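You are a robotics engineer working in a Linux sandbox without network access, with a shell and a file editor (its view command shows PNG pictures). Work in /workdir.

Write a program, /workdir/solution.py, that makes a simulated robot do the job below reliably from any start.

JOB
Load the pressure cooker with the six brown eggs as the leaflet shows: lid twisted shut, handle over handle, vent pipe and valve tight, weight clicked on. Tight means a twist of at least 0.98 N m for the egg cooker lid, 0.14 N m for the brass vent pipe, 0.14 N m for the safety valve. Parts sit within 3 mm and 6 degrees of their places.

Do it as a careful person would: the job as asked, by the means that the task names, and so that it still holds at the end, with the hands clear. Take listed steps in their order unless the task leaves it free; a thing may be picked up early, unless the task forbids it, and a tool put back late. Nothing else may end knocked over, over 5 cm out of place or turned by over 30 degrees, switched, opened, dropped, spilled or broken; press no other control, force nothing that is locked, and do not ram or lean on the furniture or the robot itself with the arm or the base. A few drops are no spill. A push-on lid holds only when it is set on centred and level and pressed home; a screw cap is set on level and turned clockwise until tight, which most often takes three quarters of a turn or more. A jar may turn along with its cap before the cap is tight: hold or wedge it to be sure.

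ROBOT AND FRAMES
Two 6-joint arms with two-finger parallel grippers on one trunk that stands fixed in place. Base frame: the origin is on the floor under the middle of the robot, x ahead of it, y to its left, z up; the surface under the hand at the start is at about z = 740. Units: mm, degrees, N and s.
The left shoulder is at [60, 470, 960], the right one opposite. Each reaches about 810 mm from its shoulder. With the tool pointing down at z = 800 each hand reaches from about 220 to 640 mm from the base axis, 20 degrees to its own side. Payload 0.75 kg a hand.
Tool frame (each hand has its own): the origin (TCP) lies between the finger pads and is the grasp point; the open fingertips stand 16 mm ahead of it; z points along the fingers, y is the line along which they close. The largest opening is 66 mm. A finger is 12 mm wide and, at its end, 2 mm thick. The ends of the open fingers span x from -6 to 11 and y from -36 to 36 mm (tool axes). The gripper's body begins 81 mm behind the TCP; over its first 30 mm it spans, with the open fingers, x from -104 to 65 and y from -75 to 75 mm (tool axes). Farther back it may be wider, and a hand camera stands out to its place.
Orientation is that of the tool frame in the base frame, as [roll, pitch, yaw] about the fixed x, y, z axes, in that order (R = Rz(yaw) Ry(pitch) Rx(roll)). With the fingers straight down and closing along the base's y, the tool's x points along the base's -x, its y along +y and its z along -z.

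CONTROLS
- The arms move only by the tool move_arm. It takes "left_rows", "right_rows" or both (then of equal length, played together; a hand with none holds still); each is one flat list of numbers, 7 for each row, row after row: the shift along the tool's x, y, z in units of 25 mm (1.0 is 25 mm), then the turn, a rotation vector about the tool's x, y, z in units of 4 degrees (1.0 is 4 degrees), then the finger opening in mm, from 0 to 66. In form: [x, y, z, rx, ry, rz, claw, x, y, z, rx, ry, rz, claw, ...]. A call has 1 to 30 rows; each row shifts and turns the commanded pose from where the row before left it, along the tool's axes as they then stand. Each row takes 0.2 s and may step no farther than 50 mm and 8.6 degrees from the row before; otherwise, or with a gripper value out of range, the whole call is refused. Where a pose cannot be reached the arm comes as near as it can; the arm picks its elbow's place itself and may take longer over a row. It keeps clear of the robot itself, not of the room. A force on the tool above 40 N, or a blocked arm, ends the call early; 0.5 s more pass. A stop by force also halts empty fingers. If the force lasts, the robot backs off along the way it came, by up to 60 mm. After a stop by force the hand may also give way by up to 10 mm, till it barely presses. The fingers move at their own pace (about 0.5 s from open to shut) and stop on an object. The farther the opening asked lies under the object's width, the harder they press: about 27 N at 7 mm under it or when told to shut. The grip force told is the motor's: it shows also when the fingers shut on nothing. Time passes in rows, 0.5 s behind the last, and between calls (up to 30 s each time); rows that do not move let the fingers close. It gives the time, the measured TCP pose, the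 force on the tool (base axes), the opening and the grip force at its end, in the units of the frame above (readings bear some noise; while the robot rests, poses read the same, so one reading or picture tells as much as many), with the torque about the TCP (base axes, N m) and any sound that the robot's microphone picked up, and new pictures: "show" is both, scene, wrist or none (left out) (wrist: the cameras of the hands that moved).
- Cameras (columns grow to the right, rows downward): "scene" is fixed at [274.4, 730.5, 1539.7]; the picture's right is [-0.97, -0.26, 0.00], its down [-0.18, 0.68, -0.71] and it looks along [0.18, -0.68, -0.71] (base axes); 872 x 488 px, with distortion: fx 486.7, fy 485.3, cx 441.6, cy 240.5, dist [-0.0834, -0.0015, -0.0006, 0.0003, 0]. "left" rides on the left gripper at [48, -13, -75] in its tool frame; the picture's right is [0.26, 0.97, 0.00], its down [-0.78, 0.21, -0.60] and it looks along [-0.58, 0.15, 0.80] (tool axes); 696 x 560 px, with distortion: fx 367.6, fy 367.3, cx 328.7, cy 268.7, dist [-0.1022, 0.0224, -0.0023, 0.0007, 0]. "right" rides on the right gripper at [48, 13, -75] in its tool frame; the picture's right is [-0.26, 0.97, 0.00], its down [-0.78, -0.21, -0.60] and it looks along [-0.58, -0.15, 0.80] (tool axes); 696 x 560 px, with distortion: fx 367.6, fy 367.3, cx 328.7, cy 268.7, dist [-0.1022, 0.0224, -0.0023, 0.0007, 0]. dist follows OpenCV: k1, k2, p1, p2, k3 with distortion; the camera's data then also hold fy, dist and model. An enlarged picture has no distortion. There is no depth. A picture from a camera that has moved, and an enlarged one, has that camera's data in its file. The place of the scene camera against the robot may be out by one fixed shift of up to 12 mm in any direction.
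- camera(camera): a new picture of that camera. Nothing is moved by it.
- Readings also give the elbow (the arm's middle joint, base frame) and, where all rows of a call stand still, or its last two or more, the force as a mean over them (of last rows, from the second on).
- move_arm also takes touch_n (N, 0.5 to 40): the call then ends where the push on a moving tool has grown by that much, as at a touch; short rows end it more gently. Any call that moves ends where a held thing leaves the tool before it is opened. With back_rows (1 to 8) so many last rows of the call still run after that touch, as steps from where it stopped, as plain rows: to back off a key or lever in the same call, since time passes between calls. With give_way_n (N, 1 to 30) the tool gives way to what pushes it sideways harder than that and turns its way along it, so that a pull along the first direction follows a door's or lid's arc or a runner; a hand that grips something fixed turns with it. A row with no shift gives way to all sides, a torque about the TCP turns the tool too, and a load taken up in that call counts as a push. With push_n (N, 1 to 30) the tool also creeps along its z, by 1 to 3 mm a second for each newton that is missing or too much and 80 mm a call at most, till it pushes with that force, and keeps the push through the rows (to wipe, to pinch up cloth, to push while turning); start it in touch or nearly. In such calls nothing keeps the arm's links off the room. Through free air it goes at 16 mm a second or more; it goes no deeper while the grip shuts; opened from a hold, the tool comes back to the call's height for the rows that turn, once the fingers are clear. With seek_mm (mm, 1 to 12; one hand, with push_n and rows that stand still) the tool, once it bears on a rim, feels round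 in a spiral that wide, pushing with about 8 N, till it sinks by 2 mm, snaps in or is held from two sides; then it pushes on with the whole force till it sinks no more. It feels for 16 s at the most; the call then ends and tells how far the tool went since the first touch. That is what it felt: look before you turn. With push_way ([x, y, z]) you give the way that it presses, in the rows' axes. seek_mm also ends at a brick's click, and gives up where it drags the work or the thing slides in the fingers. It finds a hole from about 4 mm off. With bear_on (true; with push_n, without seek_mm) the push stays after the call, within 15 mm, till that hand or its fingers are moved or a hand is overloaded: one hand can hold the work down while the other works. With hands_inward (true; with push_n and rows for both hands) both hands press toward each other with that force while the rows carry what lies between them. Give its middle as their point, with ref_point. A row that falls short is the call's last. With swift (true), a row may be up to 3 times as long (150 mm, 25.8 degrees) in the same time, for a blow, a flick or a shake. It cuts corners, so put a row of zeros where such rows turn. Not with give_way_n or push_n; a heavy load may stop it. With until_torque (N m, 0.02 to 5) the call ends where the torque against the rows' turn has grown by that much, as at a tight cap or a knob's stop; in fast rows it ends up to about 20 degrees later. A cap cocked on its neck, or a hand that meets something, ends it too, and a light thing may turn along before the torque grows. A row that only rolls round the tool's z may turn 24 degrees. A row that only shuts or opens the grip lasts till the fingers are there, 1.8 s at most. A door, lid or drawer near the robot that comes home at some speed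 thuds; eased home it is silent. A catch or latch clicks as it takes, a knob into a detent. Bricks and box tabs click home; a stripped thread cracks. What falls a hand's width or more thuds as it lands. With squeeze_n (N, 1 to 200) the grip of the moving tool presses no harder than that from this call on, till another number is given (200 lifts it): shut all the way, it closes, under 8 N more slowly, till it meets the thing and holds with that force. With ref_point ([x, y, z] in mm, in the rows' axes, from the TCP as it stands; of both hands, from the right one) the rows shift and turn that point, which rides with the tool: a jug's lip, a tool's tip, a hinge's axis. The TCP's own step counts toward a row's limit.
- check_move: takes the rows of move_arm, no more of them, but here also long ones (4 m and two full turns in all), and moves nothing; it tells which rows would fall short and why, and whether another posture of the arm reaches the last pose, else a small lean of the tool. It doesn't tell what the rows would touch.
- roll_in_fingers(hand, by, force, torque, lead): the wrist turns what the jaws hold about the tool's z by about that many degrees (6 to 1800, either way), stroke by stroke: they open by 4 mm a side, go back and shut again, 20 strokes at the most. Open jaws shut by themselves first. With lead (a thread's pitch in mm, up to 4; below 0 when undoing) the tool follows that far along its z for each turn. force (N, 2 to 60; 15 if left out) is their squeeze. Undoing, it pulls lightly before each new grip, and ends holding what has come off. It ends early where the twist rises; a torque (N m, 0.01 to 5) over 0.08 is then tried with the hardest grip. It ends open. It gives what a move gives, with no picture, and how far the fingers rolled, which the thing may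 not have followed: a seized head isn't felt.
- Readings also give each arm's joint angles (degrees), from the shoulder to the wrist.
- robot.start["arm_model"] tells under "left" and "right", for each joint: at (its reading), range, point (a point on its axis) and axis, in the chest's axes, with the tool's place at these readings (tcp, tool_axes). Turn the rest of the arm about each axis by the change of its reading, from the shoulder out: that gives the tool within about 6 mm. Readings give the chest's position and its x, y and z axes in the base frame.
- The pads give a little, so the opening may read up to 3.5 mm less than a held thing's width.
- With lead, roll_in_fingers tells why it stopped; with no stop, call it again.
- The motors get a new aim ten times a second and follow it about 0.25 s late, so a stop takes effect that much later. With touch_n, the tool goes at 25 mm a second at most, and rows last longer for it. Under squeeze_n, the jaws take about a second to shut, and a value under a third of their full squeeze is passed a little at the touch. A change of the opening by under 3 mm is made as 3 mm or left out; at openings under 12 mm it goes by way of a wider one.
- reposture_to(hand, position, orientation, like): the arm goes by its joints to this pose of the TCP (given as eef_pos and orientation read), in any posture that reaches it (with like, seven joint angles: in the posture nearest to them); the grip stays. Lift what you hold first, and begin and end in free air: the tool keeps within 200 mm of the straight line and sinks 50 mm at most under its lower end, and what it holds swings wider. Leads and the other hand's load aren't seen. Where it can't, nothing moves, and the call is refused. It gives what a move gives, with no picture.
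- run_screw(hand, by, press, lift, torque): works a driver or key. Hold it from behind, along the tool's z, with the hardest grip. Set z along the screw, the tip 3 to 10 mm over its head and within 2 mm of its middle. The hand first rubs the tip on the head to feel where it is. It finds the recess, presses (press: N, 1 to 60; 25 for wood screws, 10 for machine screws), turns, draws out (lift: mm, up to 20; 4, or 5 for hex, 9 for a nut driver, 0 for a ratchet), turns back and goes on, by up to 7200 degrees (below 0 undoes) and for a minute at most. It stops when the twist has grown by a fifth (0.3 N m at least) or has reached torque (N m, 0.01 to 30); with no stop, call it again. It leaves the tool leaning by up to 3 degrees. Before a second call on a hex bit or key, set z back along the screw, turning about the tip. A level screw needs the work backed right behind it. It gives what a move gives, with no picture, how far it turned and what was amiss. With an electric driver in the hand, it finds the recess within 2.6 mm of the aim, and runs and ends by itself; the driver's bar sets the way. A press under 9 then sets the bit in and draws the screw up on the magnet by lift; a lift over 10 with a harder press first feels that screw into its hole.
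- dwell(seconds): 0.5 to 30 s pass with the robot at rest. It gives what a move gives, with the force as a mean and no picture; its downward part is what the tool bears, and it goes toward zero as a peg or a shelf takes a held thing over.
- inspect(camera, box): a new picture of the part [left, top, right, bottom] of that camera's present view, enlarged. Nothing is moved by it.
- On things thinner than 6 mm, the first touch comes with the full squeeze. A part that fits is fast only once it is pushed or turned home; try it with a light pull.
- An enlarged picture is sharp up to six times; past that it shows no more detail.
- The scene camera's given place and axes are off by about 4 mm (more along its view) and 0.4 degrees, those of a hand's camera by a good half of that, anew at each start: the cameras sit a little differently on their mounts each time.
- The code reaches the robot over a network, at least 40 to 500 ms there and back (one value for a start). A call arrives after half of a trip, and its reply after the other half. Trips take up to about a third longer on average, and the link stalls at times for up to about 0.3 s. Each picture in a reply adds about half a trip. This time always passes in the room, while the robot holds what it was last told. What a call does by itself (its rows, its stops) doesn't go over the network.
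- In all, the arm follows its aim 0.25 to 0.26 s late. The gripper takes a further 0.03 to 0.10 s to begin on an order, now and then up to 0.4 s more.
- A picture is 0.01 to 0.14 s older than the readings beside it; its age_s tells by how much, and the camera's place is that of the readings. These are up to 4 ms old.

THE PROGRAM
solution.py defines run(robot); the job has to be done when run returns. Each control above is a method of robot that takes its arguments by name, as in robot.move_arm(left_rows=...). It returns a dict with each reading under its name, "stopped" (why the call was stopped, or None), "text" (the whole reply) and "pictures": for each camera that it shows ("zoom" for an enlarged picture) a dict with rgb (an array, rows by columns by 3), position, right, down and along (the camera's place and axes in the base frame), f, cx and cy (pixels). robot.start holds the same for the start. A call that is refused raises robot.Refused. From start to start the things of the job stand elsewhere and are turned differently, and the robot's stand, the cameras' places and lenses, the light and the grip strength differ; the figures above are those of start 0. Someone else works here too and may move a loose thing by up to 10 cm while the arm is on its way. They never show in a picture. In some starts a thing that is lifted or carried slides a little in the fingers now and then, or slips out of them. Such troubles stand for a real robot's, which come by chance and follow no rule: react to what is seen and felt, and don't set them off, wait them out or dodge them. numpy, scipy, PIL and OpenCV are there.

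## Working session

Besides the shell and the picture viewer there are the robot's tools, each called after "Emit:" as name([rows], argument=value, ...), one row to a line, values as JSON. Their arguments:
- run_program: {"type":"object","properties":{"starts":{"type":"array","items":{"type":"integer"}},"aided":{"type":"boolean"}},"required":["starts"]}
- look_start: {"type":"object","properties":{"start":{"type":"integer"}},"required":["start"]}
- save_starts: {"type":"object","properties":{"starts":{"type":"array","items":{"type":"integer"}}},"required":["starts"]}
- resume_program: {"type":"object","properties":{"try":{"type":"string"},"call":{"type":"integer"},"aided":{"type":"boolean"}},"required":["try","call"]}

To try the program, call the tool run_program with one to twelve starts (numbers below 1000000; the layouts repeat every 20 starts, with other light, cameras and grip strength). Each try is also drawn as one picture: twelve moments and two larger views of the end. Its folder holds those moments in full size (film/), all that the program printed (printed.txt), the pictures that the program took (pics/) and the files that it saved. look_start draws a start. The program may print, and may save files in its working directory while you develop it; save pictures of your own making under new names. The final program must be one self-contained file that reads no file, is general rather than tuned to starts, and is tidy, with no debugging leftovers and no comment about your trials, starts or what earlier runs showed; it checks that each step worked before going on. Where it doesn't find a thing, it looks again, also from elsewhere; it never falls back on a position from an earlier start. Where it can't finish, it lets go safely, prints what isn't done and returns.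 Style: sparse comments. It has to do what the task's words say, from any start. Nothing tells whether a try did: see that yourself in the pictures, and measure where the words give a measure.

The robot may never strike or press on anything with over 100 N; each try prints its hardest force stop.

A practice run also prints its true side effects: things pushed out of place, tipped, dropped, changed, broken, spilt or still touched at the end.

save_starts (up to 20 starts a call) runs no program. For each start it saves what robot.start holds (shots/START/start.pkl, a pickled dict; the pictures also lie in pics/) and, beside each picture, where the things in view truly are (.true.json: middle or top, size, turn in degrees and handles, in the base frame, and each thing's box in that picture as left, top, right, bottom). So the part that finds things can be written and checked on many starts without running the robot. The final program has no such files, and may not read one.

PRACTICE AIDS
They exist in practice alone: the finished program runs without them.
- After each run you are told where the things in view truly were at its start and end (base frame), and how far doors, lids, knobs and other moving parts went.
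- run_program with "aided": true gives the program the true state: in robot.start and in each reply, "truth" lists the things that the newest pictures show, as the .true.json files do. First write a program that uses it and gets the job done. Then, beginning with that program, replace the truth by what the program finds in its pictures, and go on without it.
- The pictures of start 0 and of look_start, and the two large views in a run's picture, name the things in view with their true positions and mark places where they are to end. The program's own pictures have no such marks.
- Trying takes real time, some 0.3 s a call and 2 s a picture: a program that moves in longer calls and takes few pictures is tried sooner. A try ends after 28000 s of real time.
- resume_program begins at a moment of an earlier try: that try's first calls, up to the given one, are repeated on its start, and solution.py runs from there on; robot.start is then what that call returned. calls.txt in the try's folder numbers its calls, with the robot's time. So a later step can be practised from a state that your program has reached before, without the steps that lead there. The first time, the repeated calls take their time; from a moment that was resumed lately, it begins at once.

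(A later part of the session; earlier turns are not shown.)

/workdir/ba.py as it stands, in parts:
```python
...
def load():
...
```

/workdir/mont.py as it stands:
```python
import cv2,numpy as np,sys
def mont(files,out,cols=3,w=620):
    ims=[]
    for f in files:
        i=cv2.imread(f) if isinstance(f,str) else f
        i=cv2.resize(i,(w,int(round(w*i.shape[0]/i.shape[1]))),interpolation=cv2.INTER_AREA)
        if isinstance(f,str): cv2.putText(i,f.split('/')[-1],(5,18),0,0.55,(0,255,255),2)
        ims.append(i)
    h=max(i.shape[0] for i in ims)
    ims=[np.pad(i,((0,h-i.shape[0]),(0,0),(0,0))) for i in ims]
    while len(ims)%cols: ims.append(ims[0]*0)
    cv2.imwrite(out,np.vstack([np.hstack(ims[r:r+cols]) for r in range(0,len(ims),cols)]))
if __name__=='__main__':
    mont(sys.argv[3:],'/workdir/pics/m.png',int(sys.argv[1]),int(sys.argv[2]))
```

View /workdir/pics/m.png

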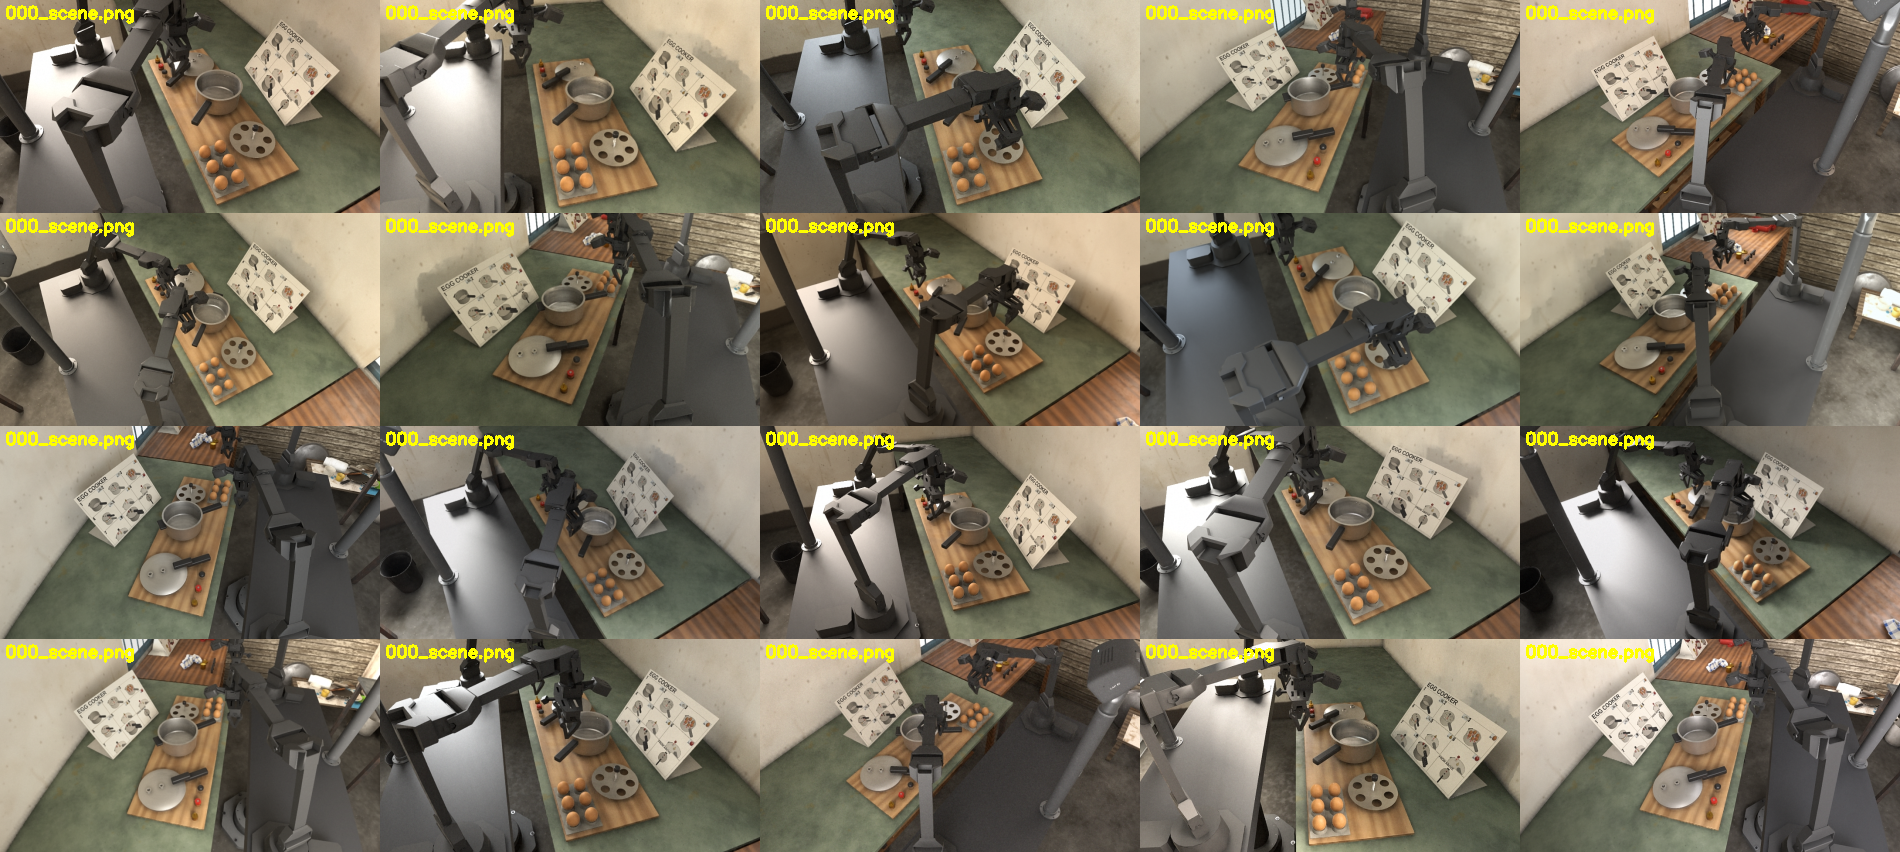

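```bash
cd /workdir; cat ba.py; python3 -c "
import pickle
G,E=pickle.load(open('ba2.pkl','rb')); print({k:round(float(v),1) for k,v in G.items()})
st=pickle.load(open('shots/0/start.pkl','rb')); print(st.keys()); print(st['arm_model']); print({k:v for k,v in st['pictures']['left'].items() if k!='rgb'}); print(st['text'])"
```

```text
from geo import *
from scipy.spatial import ConvexHull
import glob,sys
from mont import mont
def lathe(prof,c=(0,0),n=48,ph=0):
    a=np.arange(n)*2*np.pi/n+ph
    return np.vstack([np.c_[c[0]+r*np.cos(a),c[1]+r*np.sin(a),np.full(n,z,float)] for r,z in prof])
DIRS=np.array([[np.cos(a)*np.cos(b),np.sin(a)*np.cos(b),np.sin(b)] for a in np.radians([0,30,60,90]) for b in np.radians([0,30,60])]+[[0,0,1]])
def rbox(x0,x1,hw,z0,z1,r):
    c=np.array([(x0+x1)/2,0,(z0+z1)/2]); h=np.array([(x1-x0)/2,hw,(z1-z0)/2])-r
    return np.vstack([c+np.array([a,b,d])*(h+r*DIRS) for a in (1,-1) for b in (1,-1) for d in (1,-1)])
G=dict(rk_z=20,rk_R=88,rk_h=17,rk_H=60,kn_r=10,kn_z0=73,kn_z1=90,kn_rr=2,
 pt_Ro=102,pt_Ri=92,pt_fl=4,pt_Rb=95,pt_x=550,pt_y=-15,ph_x0=95,ph_x1=232,ph_w=13,ph_z0=70,ph_z1=88,hr=3,pe_x1=121,pe_w=28,pe_z0=76,pe_z1=88,
 ld_R=108,ld_sk=14,ld_r1=60,ld_z1=24,ld_z2=28,ld_x=550,ld_y=270,b1_r=10,b1_z=38,b1_h=4,b2_x=-58,b2_r=11,b2_z=35,b2_h=5,
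 lh_x0=45,lh_x1=125,lh_w=13,lh_z0=34,lh_z1=54,lg_x0=108,lg_x1=225,lg_w=13,lg_z0=16,lg_z1=36,
 eg_r=21.5,eg_h=28,eg_z=33,eg_k=0.0,pp_r=12,pp_z0=16,pp_z1=26,ps_r=4,vv_r=13.5,vv_z0=12,vv_z1=26,vp_r=4,wt_r=14,wt_z0=24,wt_z1=28,wt_r2=9,st_r=13,
 ty_x0=340,ty_x1=465,ty_y0=-435,ty_y1=-235,ty_z=3,bd=0)
def place(V,x,y,yaw): return V@rv([0,0,yaw]).T+[x,y,752]
def build(g):
    S=[]  # (name, kind, verts): kind s solid with outline, o occluder only, r ring, l line loop
    def add(n,k,V,x,y,yaw): S.append((n,k,place(V,x,y,yaw)))
    g=type('g',(),g)
    at=(570,-275,30)
    add('rk','s',lathe([(g.rk_R,g.rk_z),(g.rk_R,g.rk_z-2)],n=96),*at)
    for a in np.radians(np.arange(6)*60): add('rk_h','r',lathe([(g.rk_h,g.rk_z+.05)],(g.rk_H*np.cos(a),g.rk_H*np.sin(a)),32),*at)
    add('kn','s',lathe([(g.kn_r-g.kn_rr,g.kn_z1),(g.kn_r,g.kn_z1-g.kn_rr),(g.kn_r,g.kn_z0)]),*at)
    add('stem','o',lathe([(5,20),(5,72)],n=8),*at)
    at=(g.pt_x,g.pt_y,220)
    add('pt_rim','s',lathe([(g.pt_Ro,100),(g.pt_Ro,100-g.pt_fl)],n=96),*at)
    add('pt_in','r',lathe([(g.pt_Ri,100.05)],n=96),*at)
    add('pt_body','s',lathe([(g.pt_Rb,96),(g.pt_Rb,4),(g.pt_Rb-3,0)],n=96),*at)
    add('ph','s',rbox(g.ph_x0,g.ph_x1,g.ph_w,g.ph_z0,g.ph_z1,g.hr),*at)
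    add('pe','s',rbox(-g.pe_x1,-93,g.pe_w,g.pe_z0,g.pe_z1,g.hr),*at)
    at=(g.ld_x,g.ld_y,215)
    add('ld','s',lathe([(g.ld_R,0),(g.ld_R,g.ld_sk),(g.ld_r1,g.ld_z1),(20,g.ld_z2)],n=96),*at)
    add('b1','r',lathe([(g.b1_r,g.b1_z)]),*at); add('b1h','r',lathe([(g.b1_h,g.b1_z)]),*at)
    add('b2','r',lathe([(g.b2_r,g.b2_z)],(g.b2_x,0)),*at); add('b2h','r',lathe([(g.b2_h,g.b2_z)],(g.b2_x,0)),*at)
    add('lh','s',rbox(g.lh_x0,g.lh_x1,g.lh_w,g.lh_z0,g.lh_z1,g.hr),*at)
    add('lg','s',rbox(g.lg_x0,g.lg_x1,g.lg_w,g.lg_z0,g.lg_z1,g.hr),*at)
    t=np.linspace(-1.5,1.5,25)
    E=lathe(list(zip(g.eg_r*np.cos(t)*(1-g.eg_k*np.sin(t)),g.eg_z+g.eg_h*np.sin(t))),n=40)
    for x in (433,371):
        for y in (-270,-335,-400): add('egg','s',E,x,y,0); add('cup','o',lathe([(24,2),(21,18)],n=16),x,y,0)
    add('pp','s',lathe([(g.pp_r,g.pp_z0),(g.pp_r,g.pp_z1)]),380,370,0); add('ps','s',lathe([(g.ps_r,g.pp_z1),(g.ps_r,45),(g.ps_r-1,46)]),380,370,0)
    add('vv','s',lathe([(g.vv_r,g.vv_z0),(g.vv_r,g.vv_z1)],n=6),380,305,-90); add('vp','r',lathe([(g.vp_r,28)]),380,305,0)
    add('wt','s',lathe([(g.wt_r,g.wt_z0),(g.wt_r,g.wt_z1),(g.wt_r2,36)]),380,240,0)
    add('ty','r',np.array([[g.ty_x0,g.ty_y0,g.ty_z],[g.ty_x1,g.ty_y0,g.ty_z],[g.ty_x1,g.ty_y1,g.ty_z],[g.ty_x0,g.ty_y1,g.ty_z]],float),0,0,0)
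    add('bd','s',rbox(335,665,430,-12,0,2),0,-20,0)
    return S
def planes(V):
    e=ConvexHull(V).equations; _,i=np.unique(e.round(2),axis=0,return_index=True); return e[i]
def hidden(A,eye,P):
    a=A[:,:3]@eye+A[:,3]+.25; b=(P-eye)@A[:,:3].T
    with np.errstate(all='ignore'): t=-a/b
    return np.maximum(np.where(b<0,t,-9).max(1),0)<np.minimum(np.where(b>0,t,9).min(1),1)
def samples(S,PL,cam,step=7):
    eye,R=cam.pose(); out=[]
    for k,(n,kind,V) in enumerate(S):
        if kind=='o': continue
        if kind=='s' and n!='bd':
            w=V.mean(0)-eye; w/=np.linalg.norm(w); a=np.cross(w,[.3,.5,.1]); a/=np.linalg.norm(a); b=np.cross(w,a); D=V-eye
            if (D@w).min()<5: continue
            h=cv2.convexHull((np.c_[D@a,D@b]/(D@w)[:,None]*1000).astype(np.float32),returnPoints=False).ravel()
        elif n=='bd':
            D=V-eye; h=cv2.convexHull((D[:,:2]/D[:,2:]*1000).astype(np.float32),returnPoints=False).ravel()
        else: h=np.arange(len(V))
        j=np.roll(h,-1); e=V[j]-V[h]; m=(V[j]+V[h])/2-eye
        L=np.linalg.norm(np.cross(e,m),axis=1)/(m*m).sum(1)*cam.f[0]; c=np.r_[0,np.cumsum(L)]
        s=np.arange(0,c[-1],step if n!='bd' else 15); i=np.searchsorted(c,s,'right')-1; t=(s-c[i])/L[i]
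        P=V[h[i]]+e[i]*t[:,None]; T=e[i]/np.linalg.norm(e[i],axis=1)[:,None]
        Q=(P-eye)@R; ok=(Q[:,2]>10)&(np.hypot(Q[:,0],Q[:,1])<1.45*Q[:,2])
        for k2,A in PL.items():
            if k2!=k and ok.any() and not (n in('b1','b1h','b2','b2h') and S[k2][0]=='ld'): ok[ok]&=~hidden(A,eye,P[ok])
        if n=='pt_body': ok&=P[:,2]<842
        if n in('lh',): ok&=P[:,2]>752+38
        if n in('lg',): ok&=np.hypot(P[:,0]-550,P[:,1]-270)>130
        out.append((k,h[i][ok],j[i][ok],t[ok],P[ok],T[ok]))
    return out
FM={'right':[[(0,330),(222,215),(240,250),(190,560),(0,560)],[(455,155),(696,180),(696,560),(610,510),(458,205)]]}
FM['left']=[[(657-x,y) for x,y in p] for p in FM['right']]; FM['left'][0]=[(696,350),(436,205),(418,240),(470,560),(696,560)]; FM['left'][1]=[(212,145),(0,160),(0,520),(40,505),(210,195)]
def load():
    C=[]
    for f in sorted(glob.glob('runs/005_start0/pics/*.png')+glob.glob('runs/006_start2/pics/*.png')):
        side=f[:-4].split('_')[-1]
        if side=='scene' or any(f.endswith('start2/pics/%03d_left.png'%i) for i in (19,21,22,23)): continue
        c=Cam(loadpic(f)); c.name=f; m=np.zeros(c.img.shape[:2],np.uint8)
        for p in FM[side]: cv2.fillPoly(m,[np.array(p)],1)
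        c.mask=cv2.dilate(m,np.ones((25,25),np.uint8)); C.append(c)
    return C
def grad(cam,P,n):
    u=cam.proj(P); return u,np.stack([((cam.proj(P+d*.05)-u)*n).sum(1)/.05 for d in np.eye(3)],1)
def coarse(cam,P,T):
    gx=cv2.Sobel(cv2.GaussianBlur(cam.img,(0,0),1.5),-1,1,0)/8; gy=cv2.Sobel(cv2.GaussianBlur(cam.img,(0,0),1.5),-1,0,1)/8
    best=(-1,)
    H,W=cam.mask.shape; _,R=cam.pose()
    for a in np.arange(-4,4.1,.4):
      for b in np.arange(-4,4.1,.4):
        for c in (-3,-1.5,0,1.5,3):
            e=np.r_[0,0,0,R@[a,b,c]]; u=cam.proj(P,e); ui=np.clip(u.round().astype(int),0,[W-1,H-1]); 
            if best[0]<0: t=cam.proj(P+.2*T,e)-u; t/=np.linalg.norm(t,axis=1)[:,None]
            s=(np.minimum(np.linalg.norm(gx[ui[:,1],ui[:,0]]*t[:,1:]-gy[ui[:,1],ui[:,0]]*t[:,:1],axis=1),6)*(cam.mask[ui[:,1],ui[:,0]]==0)*(np.abs(u-ui).max(1)<1)).sum()
            if s>best[0]: best=(s,e)
    cam.e=best[1]
def solve(C,G,free,rads,sig=3):
    G0=dict(G)
    for rad in rads:
        S=build(G); PL={k:planes(V if len(V)<300 else V[::3]) for k,(n,kind,V) in enumerate(S) if kind in 'so' and n!='bd'}
        dS=[[(b[2]-a[2])/.05 for a,b in zip(S,build({**G,f:G[f]+.05}))] for f in free]
        N=len(free)+6*len(C); H=np.zeros((N,N)); b=np.zeros(N); rs=[]
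        for ci,c in enumerate(C):
            sm=samples(S,PL,c); P=np.vstack([s[4] for s in sm]); T=np.vstack([s[5] for s in sm])
            ue,n,ok=search(c,P,T,rad); u,g=grad(c,P,n); r=((u-ue)*n).sum(1)
            J=np.zeros((len(P),len(free)+6))
            for fi in range(len(free)):
                J[:,fi]=(np.vstack([dS[fi][k][i]*(1-t[:,None])+dS[fi][k][j]*t[:,None] for k,i,j,t,_,_ in sm])*g).sum(1)
            J[:,-6:-3]=-g; J[:,-3:]=-np.radians(np.cross(P-c.pose()[0],g))
            w=ok/(1+(r/(rad/5+.2))**2)**2
            ix=np.r_[np.arange(len(free)),len(free)+6*ci+np.arange(6)]
            H[np.ix_(ix,ix)]+=J.T@(J*w[:,None]); b[ix]+=J.T@(w*r)
            pw=1/np.array([10,10,10,3,3,3.])**2; H[ix[-6:],ix[-6:]]+=pw; b[ix[-6:]]+=pw*c.e
            c.q=(np.abs(r[ok])<1).mean(); c.P=P[ok]; c.good=np.abs(r[ok])<1
        for fi,f in enumerate(free): H[fi,fi]+=1/sig**2*5; b[fi]+=(G[f]-G0[f])/sig**2*5
        d=-np.linalg.solve(H,b)
        for fi,f in enumerate(free): G[f]+=d[fi]
        for ci,c in enumerate(C): c.e=c.e+d[len(free)+6*ci:][:6]
        print(rad,np.mean([c.q for c in C]).round(3),flush=True)
    sd=np.sqrt(np.diag(np.linalg.inv(H)))
    print(' '.join(f'{f}={G[f]:.1f}({sd[i]:.1f})' for i,f in enumerate(free)))
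def show(C,idx,w=620,cols=3):
    mont([draw(C[i],C[i].P[~C[i].good],img=draw(C[i],C[i].P[C[i].good]),col=(255,0,255)) for i in idx],'pics/m.png',cols,w)
if __name__=='__main__':
    C=load(); S=build(G); PL={k:planes(V if len(V)<300 else V[::3]) for k,(n,kind,V) in enumerate(S) if kind in 'so' and n!='bd'}
    for c in C:
        sm=samples(S,PL,c,12); coarse(c,np.vstack([s[4] for s in sm]),np.vstack([s[5] for s in sm]))
    solve(C,G,[],[14,12,10,8,6])
    free=[k for k in G if k not in('bd','st_r','rk_R','ld_R','pt_Ro','ld_r1')]
    solve(C,G,free,[12,10,10,8,8,6,5,4,3])
    pickle.dump((G,{c.name:c.e for c in C}),open('ba.pkl','wb'))
    for i,c in enumerate(C): print(i,c.name[9:].replace('/pics',''),c.e.round(1),round(c.q,2))
{'rk_z': 17.8, 'rk_R': 88.0, 'rk_h': 16.7, 'rk_H': 58.1, 'kn_r': 10.8, 'kn_z0': 72.8, 'kn_z1': 90.1, 'kn_rr': 2.3, 'pt_Ro': 101.7, 'pt_Ri': 93.2, 'pt_fl': 3.0, 'pt_Rb': 94.5, 'pt_x': 545.4, 'pt_y': -19.8, 'ph_x0': 95.3, 'ph_x1': 224.7, 'ph_w': 14.1, 'ph_z0': 69.9, 'ph_z1': 82.6, 'hr': 3.6, 'pe_x1': 125.3, 'pe_w': 27.8, 'pe_z0': 77.6, 'pe_z1': 87.0, 'ld_R': 108.0, 'ld_sk': 11.4, 'ld_r1': 60.0, 'ld_z1': 29.4, 'ld_z2': 30.0, 'ld_x': 550.7, 'ld_y': 270.1, 'b1_r': 11.0, 'b1_z': 37.1, 'b1_h': 5.1, 'b2_x': -58.7, 'b2_r': 12.0, 'b2_z': 36.7, 'b2_h': 5.9, 'lh_x0': 48.9, 'lh_x1': 128.9, 'lh_w': 13.3, 'lh_z0': 34.0, 'lh_z1': 52.8, 'lg_x0': 108.0, 'lg_x1': 225.1, 'lg_w': 14.0, 'lg_z0': 12.1, 'lg_z1': 35.9, 'eg_r': 21.5, 'eg_h': 28.2, 'eg_z': 32.7, 'eg_k': 0.1, 'pp_r': 12.1, 'pp_z0': 12.7, 'pp_z1': 23.9, 'ps_r': 3.8, 'vv_r': 14.1, 'vv_z0': 12.0, 'vv_z1': 25.7, 'vp_r': 4.0, 'wt_r': 13.8, 'wt_z0': 22.9, 'wt_z1': 28.0, 'wt_r2': 9.1, 'st_r': 13.0, 'ty_x0': 339.9, 'ty_x1': 463.7, 'ty_y0': -432.9, 'ty_y1': -236.8, 'ty_z': 2.5, 'bd': 0.0}
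dict_keys(['stopped', 'text', 'clock', 'left_eef_pos', 'left_orientation', 'left_force', 'left_moment', 'left_finger_gap', 'left_gripper_force', 'left_joint angles', 'left_elbow', 'right_eef_pos', 'right_orientation', 'right_force', 'right_moment', 'right_finger_gap', 'right_gripper_force', 'right_joint angles', 'right_elbow', 'chest position', 'chest axes', 'pictures', 'arm_model'])
{'left': {'at': [61.08, 21.95, 0.0, 56.97, 0.05, 102.39, 60.81], 'range': [[-175.0, 175.0], [-104.0, 70.0], [0.0, 0.0], [2.0, 178.0], [-175.0, 175.0], [-105.0, 126.0], [-175.0, 175.0]], 'point': [[60.0, 470.0, -48.1], [60.0, 470.0, 0.0], [60.0, 470.0, 0.0], [140.9, 323.5, 256.0], [235.9, 151.7, 294.4], [283.3, 65.8, 313.6], [282.1, 67.9, 208.9]], 'axis': [[0.0, 0.0, -1.0], [0.8753, 0.4836, 0.0], [0.0, 0.0, 0.0], [0.8753, 0.4836, 0.0], [-0.4746, 0.859, -0.1921], [0.8754, 0.4835, -0.0008], [0.0118, -0.0197, 0.9997]], 'slides': [False, False, False, False, False, False, False], 'tcp': [281.0, 69.7, 113.9], 'tool_axes': [[-0.9999, 0.004, 0.0111], [0.0042, 0.9998, 0.0197], [-0.011, 0.0197, -0.9997]]}, 'right': {'at': [49.83, 5.54, 0.0, 71.9, -0.05, 103.76, 49.5], 'range': [[-175.0, 175.0], [-104.0, 70.0], [0.0, 0.0], [2.0, 178.0], [-175.0, 175.0], [-105.0, 126.0], [-175.0, 175.0]], 'point': [[60.0, -470.0, -48.0], [60.0, -470.0, 0.0], [60.0, -470.0, 0.0], [116.9, -402.6, 292.9], [242.8, -253.4, 336.4], [305.8, -178.9, 358.1], [304.5, -180.6, 253.4]], 'axis': [[0.0, 0.0, 1.0], [-0.7641, 0.6451, 0.0], [0.0, 0.0, 0.0], [-0.7641, 0.6451, 0.0], [0.6296, 0.7458, 0.2176], [-0.764, 0.6452, -0.0009], [-0.0127, -0.0165, -0.9998]], 'slides': [False, False, False, False, False, False, False], 'tcp': [303.3, -182.1, 158.4], 'tool_axes': [[-0.9999, -0.0046, 0.012], [-0.0048, 0.9999, -0.0164], [-0.0119, -0.0165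, -0.9998]]}}
{'position': array([ 234.6,   56.6, 1149.4]), 'right': array([-0.2525,  0.9674,  0.021 ]), 'down': array([0.7831, 0.1915, 0.5916]), 'along': array([ 0.5682,  0.1658, -0.806 ]), 'f': 367.6, 'cx': 328.7, 'cy': 268.7, 'fy': 367.3, 'dist': array([-0.1022,  0.0224, -0.0023,  0.0007,  0.    ]), 'model': 'radial', 'age_s': 0.042}
clock: 0.0
left_eef_pos: [281.1, 69.9, 1073.9]
left_orientation: [178.9, -0.6, 179.8]
left_force: [-0.5, 0.2, -0.5]
left_moment: [0.0, 0.0, 0.0]
left_finger_gap: 66.1
left_gripper_force: 0.1
left_joint angles: [61.1, 22.0, 0.0, 57.0, 0.0, 102.4, 60.8]
left_elbow: [141.0, 324.0, 1216.1]
right_eef_pos: [303.6, -182.0, 1118.4]
right_orientation: [-179.1, -0.7, -179.7]
right_force: [-0.8, -0.2, -0.3]
right_moment: [0.01, -0.01, -0.04]
right_finger_gap: 66.1
right_gripper_force: 0.0
right_joint angles: [49.8, 5.5, 0.0, 71.9, -0.1, 103.8, 49.5]
right_elbow: [117.0, -403.0, 1252.9]
chest position: [0.1, -0.0, 959.8]
chest axes: [[1.0, 0.0004, 0.0], [-0.0004, 1.0, 0.0], [0.0, 0.0, 1.0]]
```

```bash
cd /workdir; python3 - <<'E'
import json
for t in json.load(open('shots/0/pics/000_scene.true.json')): print(t)
E
python3 mont.py 2 900 runs/008_start0/pics/00[1-9]_left.png runs/008_start0/pics/01*_left.png 2>&1 | tail -1; ls runs/008_start0/pics | grep png
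```

```text
time_s
things
000_left.png
000_right.png
000_scene.png
006_left.png
007_right.png
011_left.png
012_right.png
015_left.png
016_right.png
020_left.png
021_right.png
024_left.png
025_right.png
032_left.png
035_left.png
```

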